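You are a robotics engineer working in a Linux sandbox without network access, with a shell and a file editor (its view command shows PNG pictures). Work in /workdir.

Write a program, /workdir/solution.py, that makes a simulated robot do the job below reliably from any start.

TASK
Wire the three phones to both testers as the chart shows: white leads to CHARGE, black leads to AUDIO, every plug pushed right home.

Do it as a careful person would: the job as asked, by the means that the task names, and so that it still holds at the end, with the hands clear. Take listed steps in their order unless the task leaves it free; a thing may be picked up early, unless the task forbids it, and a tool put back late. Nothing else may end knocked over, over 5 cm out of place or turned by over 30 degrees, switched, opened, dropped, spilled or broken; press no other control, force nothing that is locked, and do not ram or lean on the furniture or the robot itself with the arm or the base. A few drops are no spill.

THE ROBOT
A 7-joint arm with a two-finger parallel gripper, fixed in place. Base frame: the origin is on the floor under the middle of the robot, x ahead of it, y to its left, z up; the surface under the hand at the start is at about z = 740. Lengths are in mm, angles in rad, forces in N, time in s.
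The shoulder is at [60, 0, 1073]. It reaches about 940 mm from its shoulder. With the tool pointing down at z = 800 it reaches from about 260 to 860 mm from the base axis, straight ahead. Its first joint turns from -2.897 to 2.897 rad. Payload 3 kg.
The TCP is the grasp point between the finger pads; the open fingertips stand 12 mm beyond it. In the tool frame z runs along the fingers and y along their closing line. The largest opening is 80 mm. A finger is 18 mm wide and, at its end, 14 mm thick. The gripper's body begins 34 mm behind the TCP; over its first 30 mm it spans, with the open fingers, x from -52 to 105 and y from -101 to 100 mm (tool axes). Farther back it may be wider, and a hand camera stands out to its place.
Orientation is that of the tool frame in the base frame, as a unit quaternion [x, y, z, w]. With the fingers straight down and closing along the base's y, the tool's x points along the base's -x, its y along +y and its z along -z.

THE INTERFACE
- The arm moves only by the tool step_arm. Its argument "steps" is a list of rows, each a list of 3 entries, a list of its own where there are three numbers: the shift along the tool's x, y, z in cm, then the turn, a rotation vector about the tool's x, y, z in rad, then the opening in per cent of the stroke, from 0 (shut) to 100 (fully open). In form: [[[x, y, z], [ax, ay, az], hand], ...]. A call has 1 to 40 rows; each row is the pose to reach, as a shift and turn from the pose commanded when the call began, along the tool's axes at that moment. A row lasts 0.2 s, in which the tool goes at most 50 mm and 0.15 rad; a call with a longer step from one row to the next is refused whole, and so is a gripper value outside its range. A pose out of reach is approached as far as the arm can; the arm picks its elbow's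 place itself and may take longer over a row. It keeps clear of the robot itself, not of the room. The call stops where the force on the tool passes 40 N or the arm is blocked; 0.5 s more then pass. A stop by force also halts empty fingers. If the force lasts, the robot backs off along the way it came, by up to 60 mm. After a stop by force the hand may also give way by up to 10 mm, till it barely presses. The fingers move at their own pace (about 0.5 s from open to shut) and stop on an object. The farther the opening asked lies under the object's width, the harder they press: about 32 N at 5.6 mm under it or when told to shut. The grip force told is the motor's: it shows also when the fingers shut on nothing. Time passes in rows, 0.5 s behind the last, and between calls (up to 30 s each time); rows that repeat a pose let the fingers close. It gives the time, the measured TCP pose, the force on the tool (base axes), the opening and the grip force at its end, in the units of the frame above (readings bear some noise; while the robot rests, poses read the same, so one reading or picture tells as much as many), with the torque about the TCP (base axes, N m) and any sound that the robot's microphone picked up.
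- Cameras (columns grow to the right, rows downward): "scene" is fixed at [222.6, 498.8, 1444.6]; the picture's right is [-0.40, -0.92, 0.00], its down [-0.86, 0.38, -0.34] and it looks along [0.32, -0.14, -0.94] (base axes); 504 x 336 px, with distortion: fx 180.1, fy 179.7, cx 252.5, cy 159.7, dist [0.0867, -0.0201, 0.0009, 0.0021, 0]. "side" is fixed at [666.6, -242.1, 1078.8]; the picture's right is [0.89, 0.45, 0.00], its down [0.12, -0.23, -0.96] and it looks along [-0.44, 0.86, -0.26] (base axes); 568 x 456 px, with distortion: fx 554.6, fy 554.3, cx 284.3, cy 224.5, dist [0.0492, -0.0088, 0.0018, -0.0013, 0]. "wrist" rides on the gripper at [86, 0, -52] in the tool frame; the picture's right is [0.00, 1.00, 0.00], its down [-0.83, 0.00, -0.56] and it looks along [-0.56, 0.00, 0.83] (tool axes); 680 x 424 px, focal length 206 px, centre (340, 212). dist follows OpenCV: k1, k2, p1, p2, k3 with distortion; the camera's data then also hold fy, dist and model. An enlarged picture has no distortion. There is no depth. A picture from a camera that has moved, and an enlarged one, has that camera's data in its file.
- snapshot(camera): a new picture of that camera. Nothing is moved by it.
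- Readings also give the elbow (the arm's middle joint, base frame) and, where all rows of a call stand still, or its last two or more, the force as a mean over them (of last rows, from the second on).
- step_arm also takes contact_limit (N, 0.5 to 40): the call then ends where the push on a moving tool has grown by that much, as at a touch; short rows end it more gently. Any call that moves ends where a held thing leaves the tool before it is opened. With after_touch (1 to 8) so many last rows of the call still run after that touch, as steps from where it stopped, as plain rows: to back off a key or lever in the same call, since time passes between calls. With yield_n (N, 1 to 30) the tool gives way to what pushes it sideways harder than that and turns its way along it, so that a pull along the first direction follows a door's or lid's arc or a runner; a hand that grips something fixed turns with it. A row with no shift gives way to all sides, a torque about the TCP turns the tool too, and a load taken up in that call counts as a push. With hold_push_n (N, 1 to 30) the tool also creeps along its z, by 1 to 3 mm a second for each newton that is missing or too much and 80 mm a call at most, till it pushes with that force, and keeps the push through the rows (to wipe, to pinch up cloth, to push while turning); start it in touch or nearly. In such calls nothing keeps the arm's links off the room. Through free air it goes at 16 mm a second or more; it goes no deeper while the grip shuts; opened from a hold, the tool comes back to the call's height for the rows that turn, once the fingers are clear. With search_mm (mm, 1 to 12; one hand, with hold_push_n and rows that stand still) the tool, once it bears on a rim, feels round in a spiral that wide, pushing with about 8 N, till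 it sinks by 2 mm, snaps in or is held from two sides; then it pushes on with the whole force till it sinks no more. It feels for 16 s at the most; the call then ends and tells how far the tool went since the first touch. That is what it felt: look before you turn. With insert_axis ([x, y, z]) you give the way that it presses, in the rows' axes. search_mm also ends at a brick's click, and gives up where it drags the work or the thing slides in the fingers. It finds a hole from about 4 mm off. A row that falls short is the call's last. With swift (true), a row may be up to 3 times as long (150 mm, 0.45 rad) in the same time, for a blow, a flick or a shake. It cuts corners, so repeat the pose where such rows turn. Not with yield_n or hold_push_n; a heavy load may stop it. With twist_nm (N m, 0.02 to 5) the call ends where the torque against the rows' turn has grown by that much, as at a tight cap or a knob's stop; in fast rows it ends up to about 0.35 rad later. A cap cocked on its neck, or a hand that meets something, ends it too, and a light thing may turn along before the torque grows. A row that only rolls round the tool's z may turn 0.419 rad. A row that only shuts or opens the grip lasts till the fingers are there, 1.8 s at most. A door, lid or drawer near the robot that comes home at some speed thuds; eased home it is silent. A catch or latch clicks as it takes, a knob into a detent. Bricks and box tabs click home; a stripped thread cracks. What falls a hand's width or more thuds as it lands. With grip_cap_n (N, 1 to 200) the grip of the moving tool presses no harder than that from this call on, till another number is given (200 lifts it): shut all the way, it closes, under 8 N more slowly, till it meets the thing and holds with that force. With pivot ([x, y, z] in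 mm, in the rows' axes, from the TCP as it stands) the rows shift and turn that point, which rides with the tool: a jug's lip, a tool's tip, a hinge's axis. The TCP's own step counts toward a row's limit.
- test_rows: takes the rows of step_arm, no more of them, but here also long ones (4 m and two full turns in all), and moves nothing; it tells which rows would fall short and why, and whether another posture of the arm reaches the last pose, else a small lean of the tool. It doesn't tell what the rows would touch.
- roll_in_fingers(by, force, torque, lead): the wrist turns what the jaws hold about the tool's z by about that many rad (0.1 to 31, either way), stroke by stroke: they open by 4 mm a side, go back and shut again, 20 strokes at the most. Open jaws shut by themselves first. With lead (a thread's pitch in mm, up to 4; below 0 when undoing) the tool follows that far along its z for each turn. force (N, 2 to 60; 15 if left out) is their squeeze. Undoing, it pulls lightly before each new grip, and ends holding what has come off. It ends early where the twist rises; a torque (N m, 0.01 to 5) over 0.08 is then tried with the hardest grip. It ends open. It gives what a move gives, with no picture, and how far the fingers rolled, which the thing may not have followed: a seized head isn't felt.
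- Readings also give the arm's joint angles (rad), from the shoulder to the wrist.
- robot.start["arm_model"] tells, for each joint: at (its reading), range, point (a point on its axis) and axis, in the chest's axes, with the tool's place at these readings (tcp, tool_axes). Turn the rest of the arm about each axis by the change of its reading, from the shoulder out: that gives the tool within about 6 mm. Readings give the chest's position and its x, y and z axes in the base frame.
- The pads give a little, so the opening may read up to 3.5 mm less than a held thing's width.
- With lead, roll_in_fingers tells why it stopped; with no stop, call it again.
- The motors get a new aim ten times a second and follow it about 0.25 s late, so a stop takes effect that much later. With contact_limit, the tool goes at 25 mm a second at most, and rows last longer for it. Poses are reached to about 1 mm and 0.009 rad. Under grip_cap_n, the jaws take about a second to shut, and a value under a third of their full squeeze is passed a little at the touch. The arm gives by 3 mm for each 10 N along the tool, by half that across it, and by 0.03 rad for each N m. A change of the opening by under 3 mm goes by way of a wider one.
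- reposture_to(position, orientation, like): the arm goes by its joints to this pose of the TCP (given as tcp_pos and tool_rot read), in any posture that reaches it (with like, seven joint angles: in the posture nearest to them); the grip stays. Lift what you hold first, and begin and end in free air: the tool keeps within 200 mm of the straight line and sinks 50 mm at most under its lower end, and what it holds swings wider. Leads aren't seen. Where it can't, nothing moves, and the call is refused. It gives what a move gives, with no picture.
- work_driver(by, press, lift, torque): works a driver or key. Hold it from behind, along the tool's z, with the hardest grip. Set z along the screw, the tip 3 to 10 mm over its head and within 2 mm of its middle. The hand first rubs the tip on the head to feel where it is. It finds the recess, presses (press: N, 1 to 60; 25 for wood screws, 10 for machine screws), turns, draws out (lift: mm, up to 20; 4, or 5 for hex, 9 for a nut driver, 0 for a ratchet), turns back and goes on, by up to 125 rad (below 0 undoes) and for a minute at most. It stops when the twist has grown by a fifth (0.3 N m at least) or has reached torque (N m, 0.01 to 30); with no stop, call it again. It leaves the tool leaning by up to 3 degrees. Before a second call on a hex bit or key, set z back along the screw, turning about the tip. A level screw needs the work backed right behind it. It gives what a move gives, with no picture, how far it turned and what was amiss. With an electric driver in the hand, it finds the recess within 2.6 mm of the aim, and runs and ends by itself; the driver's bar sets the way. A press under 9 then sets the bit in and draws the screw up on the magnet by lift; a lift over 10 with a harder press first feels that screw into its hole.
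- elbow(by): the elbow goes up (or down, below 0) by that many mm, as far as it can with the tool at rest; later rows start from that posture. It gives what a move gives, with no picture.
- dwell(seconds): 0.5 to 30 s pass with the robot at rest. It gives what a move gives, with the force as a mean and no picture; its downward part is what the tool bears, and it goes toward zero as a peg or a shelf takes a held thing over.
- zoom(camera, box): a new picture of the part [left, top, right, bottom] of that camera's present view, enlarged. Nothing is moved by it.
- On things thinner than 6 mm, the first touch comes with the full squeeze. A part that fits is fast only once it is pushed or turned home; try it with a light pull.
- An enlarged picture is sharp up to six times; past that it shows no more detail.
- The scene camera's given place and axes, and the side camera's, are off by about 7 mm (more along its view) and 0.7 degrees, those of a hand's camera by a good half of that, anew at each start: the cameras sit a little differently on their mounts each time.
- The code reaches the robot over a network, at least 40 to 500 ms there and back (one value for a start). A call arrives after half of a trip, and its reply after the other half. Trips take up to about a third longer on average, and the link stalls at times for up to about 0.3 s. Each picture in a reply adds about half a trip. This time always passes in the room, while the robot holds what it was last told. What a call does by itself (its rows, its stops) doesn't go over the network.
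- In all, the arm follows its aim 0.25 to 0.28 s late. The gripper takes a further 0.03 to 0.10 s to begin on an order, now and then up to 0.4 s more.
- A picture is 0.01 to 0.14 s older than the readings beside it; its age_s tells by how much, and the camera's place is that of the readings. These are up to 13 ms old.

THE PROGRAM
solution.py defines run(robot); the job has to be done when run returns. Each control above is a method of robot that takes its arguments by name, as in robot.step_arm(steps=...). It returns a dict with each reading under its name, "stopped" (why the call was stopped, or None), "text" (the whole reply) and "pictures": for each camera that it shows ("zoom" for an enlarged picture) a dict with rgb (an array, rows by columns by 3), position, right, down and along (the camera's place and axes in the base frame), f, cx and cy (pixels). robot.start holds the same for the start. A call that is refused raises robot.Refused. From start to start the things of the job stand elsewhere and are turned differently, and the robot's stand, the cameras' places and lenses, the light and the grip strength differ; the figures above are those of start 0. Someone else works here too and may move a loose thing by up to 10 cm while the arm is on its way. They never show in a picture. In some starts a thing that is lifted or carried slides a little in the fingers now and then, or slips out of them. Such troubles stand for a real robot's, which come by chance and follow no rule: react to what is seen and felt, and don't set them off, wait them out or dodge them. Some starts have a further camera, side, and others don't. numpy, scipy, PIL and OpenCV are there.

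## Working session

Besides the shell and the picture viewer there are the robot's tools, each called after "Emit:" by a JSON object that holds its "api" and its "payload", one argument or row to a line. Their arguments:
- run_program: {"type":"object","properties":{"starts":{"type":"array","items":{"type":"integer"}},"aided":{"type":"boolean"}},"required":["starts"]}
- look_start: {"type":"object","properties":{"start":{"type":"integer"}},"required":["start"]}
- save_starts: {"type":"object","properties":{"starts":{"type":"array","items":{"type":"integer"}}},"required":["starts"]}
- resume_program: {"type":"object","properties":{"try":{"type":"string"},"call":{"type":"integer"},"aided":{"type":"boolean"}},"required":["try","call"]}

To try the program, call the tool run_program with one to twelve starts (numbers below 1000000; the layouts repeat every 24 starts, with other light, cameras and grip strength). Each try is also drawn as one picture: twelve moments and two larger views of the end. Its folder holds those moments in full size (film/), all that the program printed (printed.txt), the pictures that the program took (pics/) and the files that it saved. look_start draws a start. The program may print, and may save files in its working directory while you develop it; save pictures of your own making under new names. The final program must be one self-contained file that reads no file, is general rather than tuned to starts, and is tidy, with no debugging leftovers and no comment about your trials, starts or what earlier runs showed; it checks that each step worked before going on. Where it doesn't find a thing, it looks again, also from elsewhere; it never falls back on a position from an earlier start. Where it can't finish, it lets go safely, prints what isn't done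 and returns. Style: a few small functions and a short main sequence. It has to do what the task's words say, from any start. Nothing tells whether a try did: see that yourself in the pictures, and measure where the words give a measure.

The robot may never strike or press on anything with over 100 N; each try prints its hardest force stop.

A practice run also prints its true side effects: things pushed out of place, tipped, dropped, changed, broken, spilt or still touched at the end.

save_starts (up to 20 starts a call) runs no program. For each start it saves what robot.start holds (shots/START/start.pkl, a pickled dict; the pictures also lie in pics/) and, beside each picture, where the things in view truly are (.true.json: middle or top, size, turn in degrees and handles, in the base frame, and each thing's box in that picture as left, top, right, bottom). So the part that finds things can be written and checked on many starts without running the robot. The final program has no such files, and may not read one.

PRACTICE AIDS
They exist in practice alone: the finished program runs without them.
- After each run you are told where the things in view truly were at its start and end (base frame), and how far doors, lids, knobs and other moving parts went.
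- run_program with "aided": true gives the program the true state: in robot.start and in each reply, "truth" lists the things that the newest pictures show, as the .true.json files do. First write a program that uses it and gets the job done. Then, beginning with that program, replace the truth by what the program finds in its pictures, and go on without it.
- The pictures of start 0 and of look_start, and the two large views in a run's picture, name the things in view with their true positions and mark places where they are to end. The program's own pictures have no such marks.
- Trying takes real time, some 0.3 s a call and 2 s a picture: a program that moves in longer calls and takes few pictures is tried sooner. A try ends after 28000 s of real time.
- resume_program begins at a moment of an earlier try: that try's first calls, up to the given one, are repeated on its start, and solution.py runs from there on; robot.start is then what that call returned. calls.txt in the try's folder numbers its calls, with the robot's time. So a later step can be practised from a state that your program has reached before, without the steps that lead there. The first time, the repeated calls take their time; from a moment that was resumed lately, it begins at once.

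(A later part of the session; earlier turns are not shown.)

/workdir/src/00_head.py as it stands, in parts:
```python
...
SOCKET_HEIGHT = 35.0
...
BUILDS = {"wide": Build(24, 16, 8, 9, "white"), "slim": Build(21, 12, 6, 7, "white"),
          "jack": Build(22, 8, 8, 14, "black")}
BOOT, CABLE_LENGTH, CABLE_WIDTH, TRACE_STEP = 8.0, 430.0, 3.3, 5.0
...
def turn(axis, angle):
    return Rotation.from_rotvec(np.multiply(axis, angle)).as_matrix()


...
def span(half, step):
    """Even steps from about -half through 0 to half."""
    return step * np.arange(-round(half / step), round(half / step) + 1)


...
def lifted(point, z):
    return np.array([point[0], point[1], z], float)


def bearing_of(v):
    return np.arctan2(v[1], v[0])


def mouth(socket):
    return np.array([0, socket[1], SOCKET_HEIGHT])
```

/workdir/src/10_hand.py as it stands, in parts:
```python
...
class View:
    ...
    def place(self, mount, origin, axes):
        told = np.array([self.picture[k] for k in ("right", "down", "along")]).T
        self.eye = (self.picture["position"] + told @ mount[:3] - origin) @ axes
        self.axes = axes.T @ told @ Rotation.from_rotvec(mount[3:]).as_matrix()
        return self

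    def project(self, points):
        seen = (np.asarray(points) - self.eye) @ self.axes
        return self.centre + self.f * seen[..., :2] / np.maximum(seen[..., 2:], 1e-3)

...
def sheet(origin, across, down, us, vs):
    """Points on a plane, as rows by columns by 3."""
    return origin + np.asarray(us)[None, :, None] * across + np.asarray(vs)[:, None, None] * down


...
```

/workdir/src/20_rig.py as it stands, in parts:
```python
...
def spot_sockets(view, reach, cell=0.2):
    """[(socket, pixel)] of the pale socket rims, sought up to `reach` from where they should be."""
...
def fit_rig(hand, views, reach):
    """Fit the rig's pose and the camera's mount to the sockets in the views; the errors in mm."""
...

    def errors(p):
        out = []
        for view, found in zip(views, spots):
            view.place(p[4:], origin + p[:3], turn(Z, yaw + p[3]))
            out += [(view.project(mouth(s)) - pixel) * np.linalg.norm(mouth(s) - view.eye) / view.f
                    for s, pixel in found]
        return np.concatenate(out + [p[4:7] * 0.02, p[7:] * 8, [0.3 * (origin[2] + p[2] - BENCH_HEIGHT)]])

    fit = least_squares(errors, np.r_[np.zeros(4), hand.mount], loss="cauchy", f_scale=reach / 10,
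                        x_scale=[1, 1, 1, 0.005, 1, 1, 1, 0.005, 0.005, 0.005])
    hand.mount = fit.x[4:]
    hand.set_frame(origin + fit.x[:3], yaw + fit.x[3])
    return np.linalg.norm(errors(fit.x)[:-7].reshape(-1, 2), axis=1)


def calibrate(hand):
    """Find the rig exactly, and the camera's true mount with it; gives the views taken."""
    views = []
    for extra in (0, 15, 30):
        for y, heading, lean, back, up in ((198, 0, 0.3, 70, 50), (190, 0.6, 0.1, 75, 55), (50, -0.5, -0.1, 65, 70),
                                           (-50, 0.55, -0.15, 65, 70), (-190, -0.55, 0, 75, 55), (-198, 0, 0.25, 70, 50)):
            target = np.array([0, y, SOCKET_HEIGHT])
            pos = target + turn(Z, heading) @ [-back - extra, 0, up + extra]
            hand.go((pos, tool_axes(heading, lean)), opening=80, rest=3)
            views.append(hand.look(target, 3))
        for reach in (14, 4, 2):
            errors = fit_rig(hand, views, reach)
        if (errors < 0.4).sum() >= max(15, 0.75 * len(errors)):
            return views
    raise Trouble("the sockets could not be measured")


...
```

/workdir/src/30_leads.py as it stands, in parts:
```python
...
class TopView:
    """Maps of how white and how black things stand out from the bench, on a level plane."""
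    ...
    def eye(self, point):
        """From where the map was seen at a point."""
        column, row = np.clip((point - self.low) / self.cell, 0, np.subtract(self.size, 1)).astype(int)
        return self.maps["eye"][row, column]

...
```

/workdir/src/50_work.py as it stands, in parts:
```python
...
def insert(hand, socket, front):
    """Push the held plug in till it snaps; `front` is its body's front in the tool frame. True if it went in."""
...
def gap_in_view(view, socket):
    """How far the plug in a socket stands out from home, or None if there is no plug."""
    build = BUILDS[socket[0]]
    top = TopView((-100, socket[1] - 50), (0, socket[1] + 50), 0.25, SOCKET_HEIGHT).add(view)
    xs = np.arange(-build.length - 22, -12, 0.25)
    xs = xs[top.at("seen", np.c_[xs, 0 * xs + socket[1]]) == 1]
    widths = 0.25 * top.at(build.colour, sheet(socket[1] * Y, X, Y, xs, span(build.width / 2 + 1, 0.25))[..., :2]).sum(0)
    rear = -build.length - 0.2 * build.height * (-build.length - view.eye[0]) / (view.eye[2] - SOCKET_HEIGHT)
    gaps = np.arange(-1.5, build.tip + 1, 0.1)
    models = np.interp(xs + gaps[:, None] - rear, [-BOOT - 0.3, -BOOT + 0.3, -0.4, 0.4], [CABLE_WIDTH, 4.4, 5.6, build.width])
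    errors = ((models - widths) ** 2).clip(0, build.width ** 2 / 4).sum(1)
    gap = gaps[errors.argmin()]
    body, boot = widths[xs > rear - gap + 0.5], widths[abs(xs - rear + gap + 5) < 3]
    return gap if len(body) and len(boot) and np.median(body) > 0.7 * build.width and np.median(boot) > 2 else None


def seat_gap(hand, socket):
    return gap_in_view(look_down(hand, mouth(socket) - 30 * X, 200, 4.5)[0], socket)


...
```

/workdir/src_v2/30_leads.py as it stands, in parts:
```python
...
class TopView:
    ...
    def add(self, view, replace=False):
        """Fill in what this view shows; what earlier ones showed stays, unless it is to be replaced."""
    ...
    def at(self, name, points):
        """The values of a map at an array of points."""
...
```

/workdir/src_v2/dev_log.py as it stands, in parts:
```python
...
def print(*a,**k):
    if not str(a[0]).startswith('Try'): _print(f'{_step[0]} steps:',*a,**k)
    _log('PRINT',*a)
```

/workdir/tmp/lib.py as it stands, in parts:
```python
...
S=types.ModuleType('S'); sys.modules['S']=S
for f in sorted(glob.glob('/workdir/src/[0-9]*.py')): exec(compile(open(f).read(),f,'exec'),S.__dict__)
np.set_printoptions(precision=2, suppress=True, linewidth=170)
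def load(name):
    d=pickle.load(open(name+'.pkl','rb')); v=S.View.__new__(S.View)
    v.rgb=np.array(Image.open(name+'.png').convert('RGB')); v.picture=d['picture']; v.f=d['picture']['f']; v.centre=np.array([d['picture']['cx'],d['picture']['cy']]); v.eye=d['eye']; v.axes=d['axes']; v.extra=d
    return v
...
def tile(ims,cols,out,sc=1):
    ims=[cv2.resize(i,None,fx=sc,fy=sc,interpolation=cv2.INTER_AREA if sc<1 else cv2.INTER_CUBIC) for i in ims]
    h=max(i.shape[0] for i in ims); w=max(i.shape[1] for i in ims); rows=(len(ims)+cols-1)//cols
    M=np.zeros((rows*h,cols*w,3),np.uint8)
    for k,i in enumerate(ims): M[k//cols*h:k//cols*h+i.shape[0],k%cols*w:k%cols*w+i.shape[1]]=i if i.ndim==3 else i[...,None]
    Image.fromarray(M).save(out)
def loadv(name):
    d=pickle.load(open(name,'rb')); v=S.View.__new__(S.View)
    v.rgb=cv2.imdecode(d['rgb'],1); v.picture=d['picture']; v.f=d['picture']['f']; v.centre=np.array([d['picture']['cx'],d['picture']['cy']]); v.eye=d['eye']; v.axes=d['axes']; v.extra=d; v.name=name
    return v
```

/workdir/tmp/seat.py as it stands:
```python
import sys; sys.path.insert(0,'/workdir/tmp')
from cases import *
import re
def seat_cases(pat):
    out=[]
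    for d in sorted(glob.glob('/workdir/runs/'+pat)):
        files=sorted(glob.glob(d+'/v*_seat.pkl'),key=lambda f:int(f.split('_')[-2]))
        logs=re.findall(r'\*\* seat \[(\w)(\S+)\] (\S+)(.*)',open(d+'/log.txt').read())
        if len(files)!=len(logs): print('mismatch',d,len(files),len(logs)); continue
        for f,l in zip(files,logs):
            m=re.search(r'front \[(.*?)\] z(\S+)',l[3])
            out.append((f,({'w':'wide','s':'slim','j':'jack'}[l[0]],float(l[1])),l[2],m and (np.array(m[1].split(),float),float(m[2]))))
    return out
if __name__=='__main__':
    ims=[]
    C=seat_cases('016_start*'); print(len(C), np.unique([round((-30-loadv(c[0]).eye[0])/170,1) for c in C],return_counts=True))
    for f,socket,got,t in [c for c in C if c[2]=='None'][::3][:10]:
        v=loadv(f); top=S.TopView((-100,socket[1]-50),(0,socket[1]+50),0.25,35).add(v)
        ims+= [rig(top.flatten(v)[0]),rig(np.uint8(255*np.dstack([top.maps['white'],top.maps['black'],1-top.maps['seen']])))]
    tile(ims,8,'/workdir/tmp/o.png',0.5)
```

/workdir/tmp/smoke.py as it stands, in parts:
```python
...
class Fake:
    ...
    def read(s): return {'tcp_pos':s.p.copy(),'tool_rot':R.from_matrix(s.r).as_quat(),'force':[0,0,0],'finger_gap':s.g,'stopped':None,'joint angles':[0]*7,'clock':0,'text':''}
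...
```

```bash
cd /workdir && cat > tmp/t3.py <<'EOF'
import sys; sys.path.insert(0,'/workdir/tmp')
from lib import *
class H:
    def set_frame(s,o,yaw): s.origin,s.axes=np.array(o,float),S.turn(S.Z,yaw)
for d in sorted(glob.glob('/workdir/runs/016_start*')):
    o,axes,mount,sh,_=pickle.load(open(d+'/f01.pkl','rb'))
    views=[v for v in map(loadv,sorted(glob.glob(d+'/v00_*_x.pkl'))) if 550<v.f<700]
    h=H(); h.set_frame([o[0]+3,o[1]-2,740],S.bearing_of(axes[:,0])+0.005); h.mount=np.zeros(6)
    for v in views: v.place(h.mount,h.origin,h.axes)
    for reach in (14,4,2): e=S.fit_rig(h,views,reach)
    print(d[14:],len(views),o,mount[:3],'->',(h.origin-o)@axes,h.origin[2].round(2),h.mount[:3],len(e),np.median(e).round(3),(e<0.4).sum())
EOF
python3 tmp/t3.py
```

```text
016_start1 6 [476.49 561.72 740.11] [0.5  3.63 2.1 ] -> [-0.   -0.   -0.05] 740.07 [0.49 3.59 2.14] 22 0.104 22
016_start10 6 [441.75 526.57 737.81] [-0.27 -0.72 10.29] -> [ 0.09 -0.12  0.21] 738.02 [-0.1  -0.42  9.98] 18 0.1 15
016_start11 6 [784.94 109.53 740.19] [0.36 3.14 2.95] -> [-0.01 -0.   -0.06] 740.13 [0.37 3.08 3.01] 22 0.106 22
016_start12 6 [547.88 561.93 740.44] [-7.11 -1.48 -1.76] -> [-0.02 -0.01 -0.16] 740.27 [-7.11 -1.63 -1.63] 23 0.133 23
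016_start2 6 [684.85 110.   740.44] [ 1.25 -3.03  1.75] -> [-0.01 -0.01 -0.2 ] 740.23 [ 1.25 -3.19  1.94] 21 0.088 21
016_start3 6 [405.92 633.07 739.88] [-1.6   3.14 -2.59] -> [0.   0.01 0.06] 739.94 [-1.56  3.2  -2.63] 22 0.083 21
016_start4 6 [405.9  561.49 740.07] [ 0.58 -4.38  1.91] -> [-0.   -0.   -0.03] 740.04 [ 0.58 -4.4   1.93] 21 0.117 21
016_start5 6 [405.75 632.26 739.64] [ 1.6   4.04 11.68] -> [0.01 0.02 0.14] 739.79 [ 1.58  4.16 11.55] 22 0.114 22
016_start6 6 [442.33 596.79 741.26] [-3.58  2.12  1.27] -> [-0.02 -0.01 -0.19] 741.07 [-3.58  1.93  1.43] 22 0.112 22
016_start7 6 [441.61 456.72 740.3 ] [2.99 1.53 5.05] -> [-0.01  0.   -0.11] 740.18 [3.   1.43 5.16] 22 0.088 22
016_start8 6 [ 456.05 -441.24  739.92] [0.54 3.23 0.65] -> [0.   0.   0.03] 739.95 [0.54 3.25 0.63] 22 0.077 22
016_start9 6 [406.04 561.8  740.24] [-1.37 -2.96 -2.56] -> [-0.   -0.01 -0.09] 740.16 [-1.36 -3.04 -2.48] 23 0.092 20
```

```bash
cd /workdir && cat > tmp/t4.py <<'EOF'
import sys; sys.path.insert(0,'/workdir/tmp')
from seat import *
from collections import defaultdict
E=defaultdict(list); xs=np.arange(-42,-14,0.25)
for f,socket,got,t in seat_cases('016_start*'):
    if not t or t[0][0]<0: continue
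    v=loadv(f); slope=round((-30-v.eye[0])/(v.eye[2]-35)/0.15)*0.15; b=S.BUILDS[socket[0]]
    top=S.TopView((-100,socket[1]-50),(0,socket[1]+50),0.25,35).add(v)
    E[socket[0],round(slope,2)].append(0.25*top.at(b.colour,S.sheet(socket[1]*S.Y,S.X,S.Y,xs,S.span(b.width/2+1,0.25))[...,:2]).sum(0))
np.set_printoptions(precision=1,linewidth=250)
print(xs[8::4][:24])
for k in sorted(E): print(k,len(E[k])); print(np.median(E[k],0)[8::4][:24])
class H:
    def set_frame(s,o,yaw): s.origin,s.axes=np.array(o,float),S.turn(S.Z,yaw)
ims=[]
for d in ['/workdir/runs/016_start10','/workdir/runs/016_start6']:
    o,axes,mount,sh,_=pickle.load(open(d+'/f01.pkl','rb'))
    views=[v for v in map(loadv,sorted(glob.glob(d+'/v00_*_x.pkl'))) if 550<v.f<700]
    for v in views:
        v.place(mount,o,axes); sp=S.spot_sockets(v,4); im=v.rgb.copy()
        for s in S.SOCKETS: cv2.drawMarker(im,tuple(int(a) for a in v.project(S.mouth(s))),(255,0,255),0,8)
        for s,px in sp: cv2.circle(im,tuple(int(a) for a in px),14,(0,255,255),2)
        ims.append(up(im))
tile(ims,4,'/workdir/tmp/o.png',0.6)
EOF
python3 tmp/t4.py
```

```text
[-40. -39. -38. -37. -36. -35. -34. -33. -32. -31. -30. -29. -28. -27. -26. -25. -24. -23. -22. -21. -20. -19. -18. -17.]
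('jack', 0.0) 64
[2.6 2.7 2.7 2.7 2.7 2.8 2.8 2.9 2.9 2.9 2.9 3.6 3.8 3.9 4.1 4.2 4.5 4.6 5.2 7.1 7.4 7.5 7.5 7.5]
('jack', 0.15) 2
[2.7 2.7 2.7 2.7 2.8 2.8 2.8 2.8 2.9 2.9 2.9 3.9 3.7 3.9 4.2 4.3 4.4 4.7 5.  6.8 7.  7.6 7.6 7.7]
('jack', 0.3) 73
[3.  3.  3.  3.  3.  3.  3.  3.  3.  3.  3.  4.  4.1 4.3 4.5 4.7 4.9 5.  5.5 7.1 7.7 7.8 7.8 7.7]
('slim', 0.0) 34
[ 3.4  3.4  3.4  3.4  3.4  3.5  3.5  3.5  3.5  3.5  3.5  3.5  4.6  4.8  5.   5.1  5.3  5.3  5.5  5.8 12.1 12.2 12.2 12.1]
('slim', 0.15) 4
[ 3.5  3.5  3.5  3.5  3.5  3.5  3.5  3.5  3.5  3.5  3.5  3.8  4.7  4.8  5.   5.2  5.2  5.3  5.5 10.6 12.1 12.2 12.2 12.2]
('slim', 0.3) 39
[ 3.6  3.5  3.5  3.5  3.5  3.4  3.4  3.4  3.5  3.4  3.4  3.4  4.5  4.7  4.9  5.   5.1  5.2  5.4 10.  11.7 12.1 12.   0. ]
('wide', 0.0) 8
[ 3.2  3.2  3.2  3.2  3.2  3.2  3.2  3.2  3.1  4.4  4.4  4.6  4.7  5.   4.9  5.   5.3 16.  16.  16.  16.  16.  16.  16. ]
('wide', 0.3) 16
[ 3.5  3.5  3.5  3.5  3.5  3.5  3.5  3.5  3.7  4.6  4.8  5.   5.1  5.2  5.3  5.7 14.3 16.  16.2 16.2 16.2 16.2 16.1 16.2]
('wide', 0.45) 24
[ 3.7  3.6  3.6  3.6  3.6  3.6  3.6  3.7  4.3  4.8  5.   5.1  5.2  5.4  5.5 13.9 15.6 16.2 16.2 16.2 16.2 16.2  0.   0. ]
```

View /workdir/tmp/o.png

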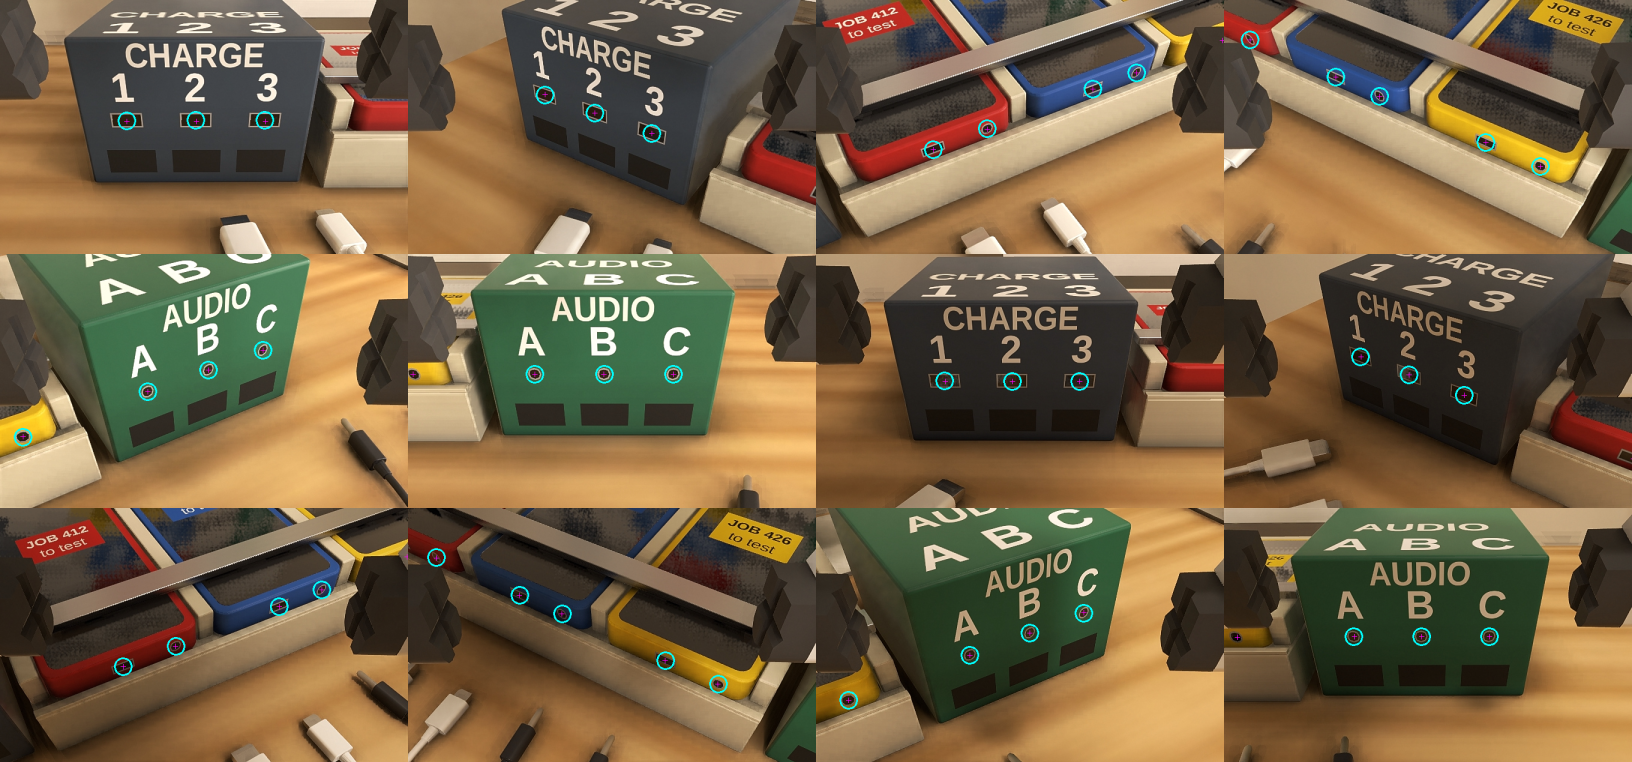

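```bash
cd /workdir && cat > tmp/ed.py <<'EOF'
def sub(path, old, new):
    path='/workdir/src/'+path
    s=open(path).read(); assert s.count(old)==1,(path,old,s.count(old)); open(path,'w').write(s.replace(old,new))
def between(path, a, b, new):
    path='/workdir/src/'+path
    s=open(path).read(); i=s.index(a); j=s.index(b,i) if b else len(s); open(path,'w').write(s[:i]+new+s[j:])
H,A,R,L,P,W,M='00_head.py 10_hand.py 20_rig.py 30_leads.py 40_plan.py 50_work.py 60_main.py'.split()
EOF
cd tmp && python3 - <<'EOF'
from ed import *
between(R,"    def errors(p):","def calibrate",'''    def errors(p):
        out = []
        for view, found in zip(views, spots):
            view.place(p[3:], origin + lifted(p, 0), turn(Z, yaw + p[2]))
            out += [(view.project(mouth(s)) - pixel) * np.linalg.norm(mouth(s) - view.eye) / view.f
                    for s, pixel in found]
        return np.concatenate(out + [p[3:6] * 0.01, p[6:] * 8])

    fit = least_squares(errors, np.r_[np.zeros(3), hand.mount], loss="cauchy", f_scale=reach / 10,
                        x_scale=[1, 1, 0.005, 1, 1, 1, 0.005, 0.005, 0.005])
    hand.mount = fit.x[3:]
    hand.set_frame(origin + lifted(fit.x, 0), yaw + fit.x[2])
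    return np.linalg.norm(errors(fit.x)[:-6].reshape(-1, 2), axis=1)


''')
sub(R,"for reach in (14, 4, 2):","for reach in (14, 7, 4, 2):")
between(W,"    rear = -build.length - 0.2","def seat_gap",'''    slope = (-build.length - view.eye[0]) / (view.eye[2] - SOCKET_HEIGHT)
    rear = 0.5 - build.length - (0 if socket[0] == "jack" else 0.35 * build.height * slope)
    gaps = np.arange(-1.5, build.tip + 1, 0.1)
    models = np.interp(xs + gaps[:, None] - rear, [-BOOT - 0.3, -BOOT + 0.3, -0.4, 0.4], [CABLE_WIDTH, 4.4, 5.4, build.width])
    scales = (np.median(widths / models, axis=1, keepdims=True)).clip(0.85, 1.05)
    gap = gaps[((scales * models - widths) ** 2).clip(0, build.width ** 2 / 4).sum(1).argmin()]
    body, boot = widths[xs > rear - gap], widths[abs(xs - rear + gap + 5) < 3]
    return gap if len(body) and np.median(body) > 0.7 * build.width and np.median(boot) > 2 else None


''')
EOF
cd .. && sed -i 's/for reach in (14,4,2)/for reach in (14,7,4,2)/' tmp/t3.py && python3 tmp/t3.py && python3 tmp/t2.py '016_start*'; python3 tmp/show.py tmp/o.png 2 0.8 runs/016_start9/v15_0387_seat.pkl runs/016_start7/v03_0104_seat.pkl
```

```text
016_start1 6 [476.49 561.72 740.11] [0.5  3.63 2.1 ] -> [-0.01 -0.   -0.11] 740.0 [0.49 3.54 2.2 ] 22 0.101 22
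016_start10 6 [441.75 526.57 737.81] [-0.27 -0.72 10.29] -> [0.03 0.18 2.19] 740.0 [-0.22  0.7   8.35] 22 0.105 19
016_start11 6 [784.94 109.53 740.19] [0.36 3.14 2.95] -> [-0.02 -0.   -0.19] 740.0 [0.38 2.97 3.12] 22 0.112 22
016_start12 6 [547.88 561.93 740.44] [-7.11 -1.48 -1.76] -> [-0.04 -0.02 -0.44] 740.0 [-7.11 -1.87 -1.4 ] 23 0.134 23
016_start2 6 [684.85 110.   740.44] [ 1.25 -3.03  1.75] -> [-0.02 -0.02 -0.44] 740.0 [ 1.24 -3.39  2.16] 21 0.08 21
016_start3 6 [405.92 633.07 739.88] [-1.6   3.14 -2.59] -> [0.01 0.03 0.12] 740.0 [-1.58  3.27 -2.7 ] 22 0.08 21
016_start4 6 [405.9  561.49 740.07] [ 0.58 -4.38  1.91] -> [-0.   -0.   -0.07] 740.0 [ 0.58 -4.45  1.98] 21 0.118 21
016_start5 6 [405.75 632.26 739.64] [ 1.6   4.04 11.68] -> [0.02 0.04 0.36] 740.0 [ 1.61  4.38 11.36] 22 0.105 22
016_start6 6 [442.33 596.79 741.26] [-3.58  2.12  1.27] -> [-0.1  -0.02 -1.26] 740.0 [-3.59  1.02  2.38] 22 0.17 22
016_start7 6 [441.61 456.72 740.3 ] [2.99 1.53 5.05] -> [-0.02 -0.   -0.3 ] 740.0 [3.   1.28 5.32] 22 0.096 22
016_start8 6 [ 456.05 -441.24  739.92] [0.54 3.23 0.65] -> [0.   0.   0.08] 740.0 [0.54 3.3  0.58] 22 0.078 22
016_start9 6 [406.04 561.8  740.24] [-1.37 -2.96 -2.56] -> [-0.01 -0.02 -0.24] 740.0 [-1.36 -3.2  -2.33] 23 0.097 21
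016_start1/v04_0121_seat.pkl ('wide', 166.0) 2.0 2.4 (array([ -1.3, 166. ]), 34.9) 0.3
016_start12/v01_0047_seat.pkl ('jack', -166.0) -0.4 1.0 (array([  -0.4, -165.5]), 34.6) 0.3
016_start12/v17_0436_seat.pkl ('wide', 230.0) None None None 0.45
016_start12/v17_0438_seat.pkl ('wide', 166.0) 1.5 1.7 (array([ -1.1, 166. ]), 34.6) 0.45
016_start3/v15_0415_seat.pkl ('wide', 198.0) 4.2 4.7 (array([ -4.8, 196.8]), 37.1) 0.45
016_start4/v19_0480_seat.pkl ('wide', 230.0) 0.9 1.3 (array([ -0.7, 230.8]), 34.9) 0.3
016_start5/v02_0066_seat.pkl ('wide', 166.0) 0.6 0.9 (array([  0.8, 165.8]), 34.4) 0.45
016_start5/v05_0136_seat.pkl ('wide', 166.0) 0.6 0.9 (array([  0.8, 165.8]), 34.4) 0.45
016_start5/v06_0172_seat.pkl ('wide', 166.0) 0.7 1.0 (array([  0.8, 165.8]), 34.4) 0.45
016_start5/v13_0374_seat.pkl ('wide', 166.0) 0.7 1.0 (array([  0.8, 165.8]), 34.4) 0.45
016_start5/v15_0416_seat.pkl ('wide', 166.0) 0.7 0.9 (array([  0.8, 165.8]), 34.4) 0.45
016_start5/v19_0500_seat.pkl ('wide', 166.0) 0.6 0.9 (array([  0.8, 165.8]), 34.4) 0.45
016_start5/v21_0552_seat.pkl ('wide', 166.0) 0.6 1.0 (array([  0.8, 165.8]), 34.4) 0.45
016_start6/v22_0473_seat.pkl ('wide', 230.0) None None None 0.45
016_start6/v22_0481_seat.pkl ('jack', 62.0) None None None 0.3
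016_start6/v22_0485_seat.pkl ('jack', -198.0) None None None 0.3
016_start7/v03_0104_seat.pkl ('wide', 198.0) -0.4 0.1 (array([ -0.6, 197.9]), 34.7) 0.0
016_start7/v05_0164_seat.pkl ('wide', 166.0) -0.1 0.3 (array([ -0.7, 165.4]), 34.7) 0.0
016_start9/v14_0329_seat.pkl ('jack', 62.0) None None None 0.0
016_start9/v14_0337_seat.pkl ('jack', -198.0) None None None 0.0
016_start9/v15_0387_seat.pkl ('wide', 166.0) -2.0 None (array([  1.1, 166.3]), 34.8) 0.3
('jack', 0.0) 93 [-0.04  0.32 -0.7   0.6 ]
('jack', 0.15) 2 [-0.1  0.  -0.1 -0.1]
('jack', 0.3) 84 [ 0.08  0.24 -0.3   0.7 ]
('slim', 0.0) 35 [ 0.03  0.3  -0.6   0.6 ]
('slim', 0.15) 4 [ 0.03  0.2  -0.3   0.2 ]
('slim', 0.3) 42 [-0.09  0.26 -0.6   0.8 ]
('wide', 0.0) 10 [ 0.05  0.18 -0.2   0.4 ]
('wide', 0.3) 20 [ 0.2   0.22 -0.1   0.8 ]
('wide', 0.45) 19 [ 0.36  0.25 -0.1   0.8 ]
```

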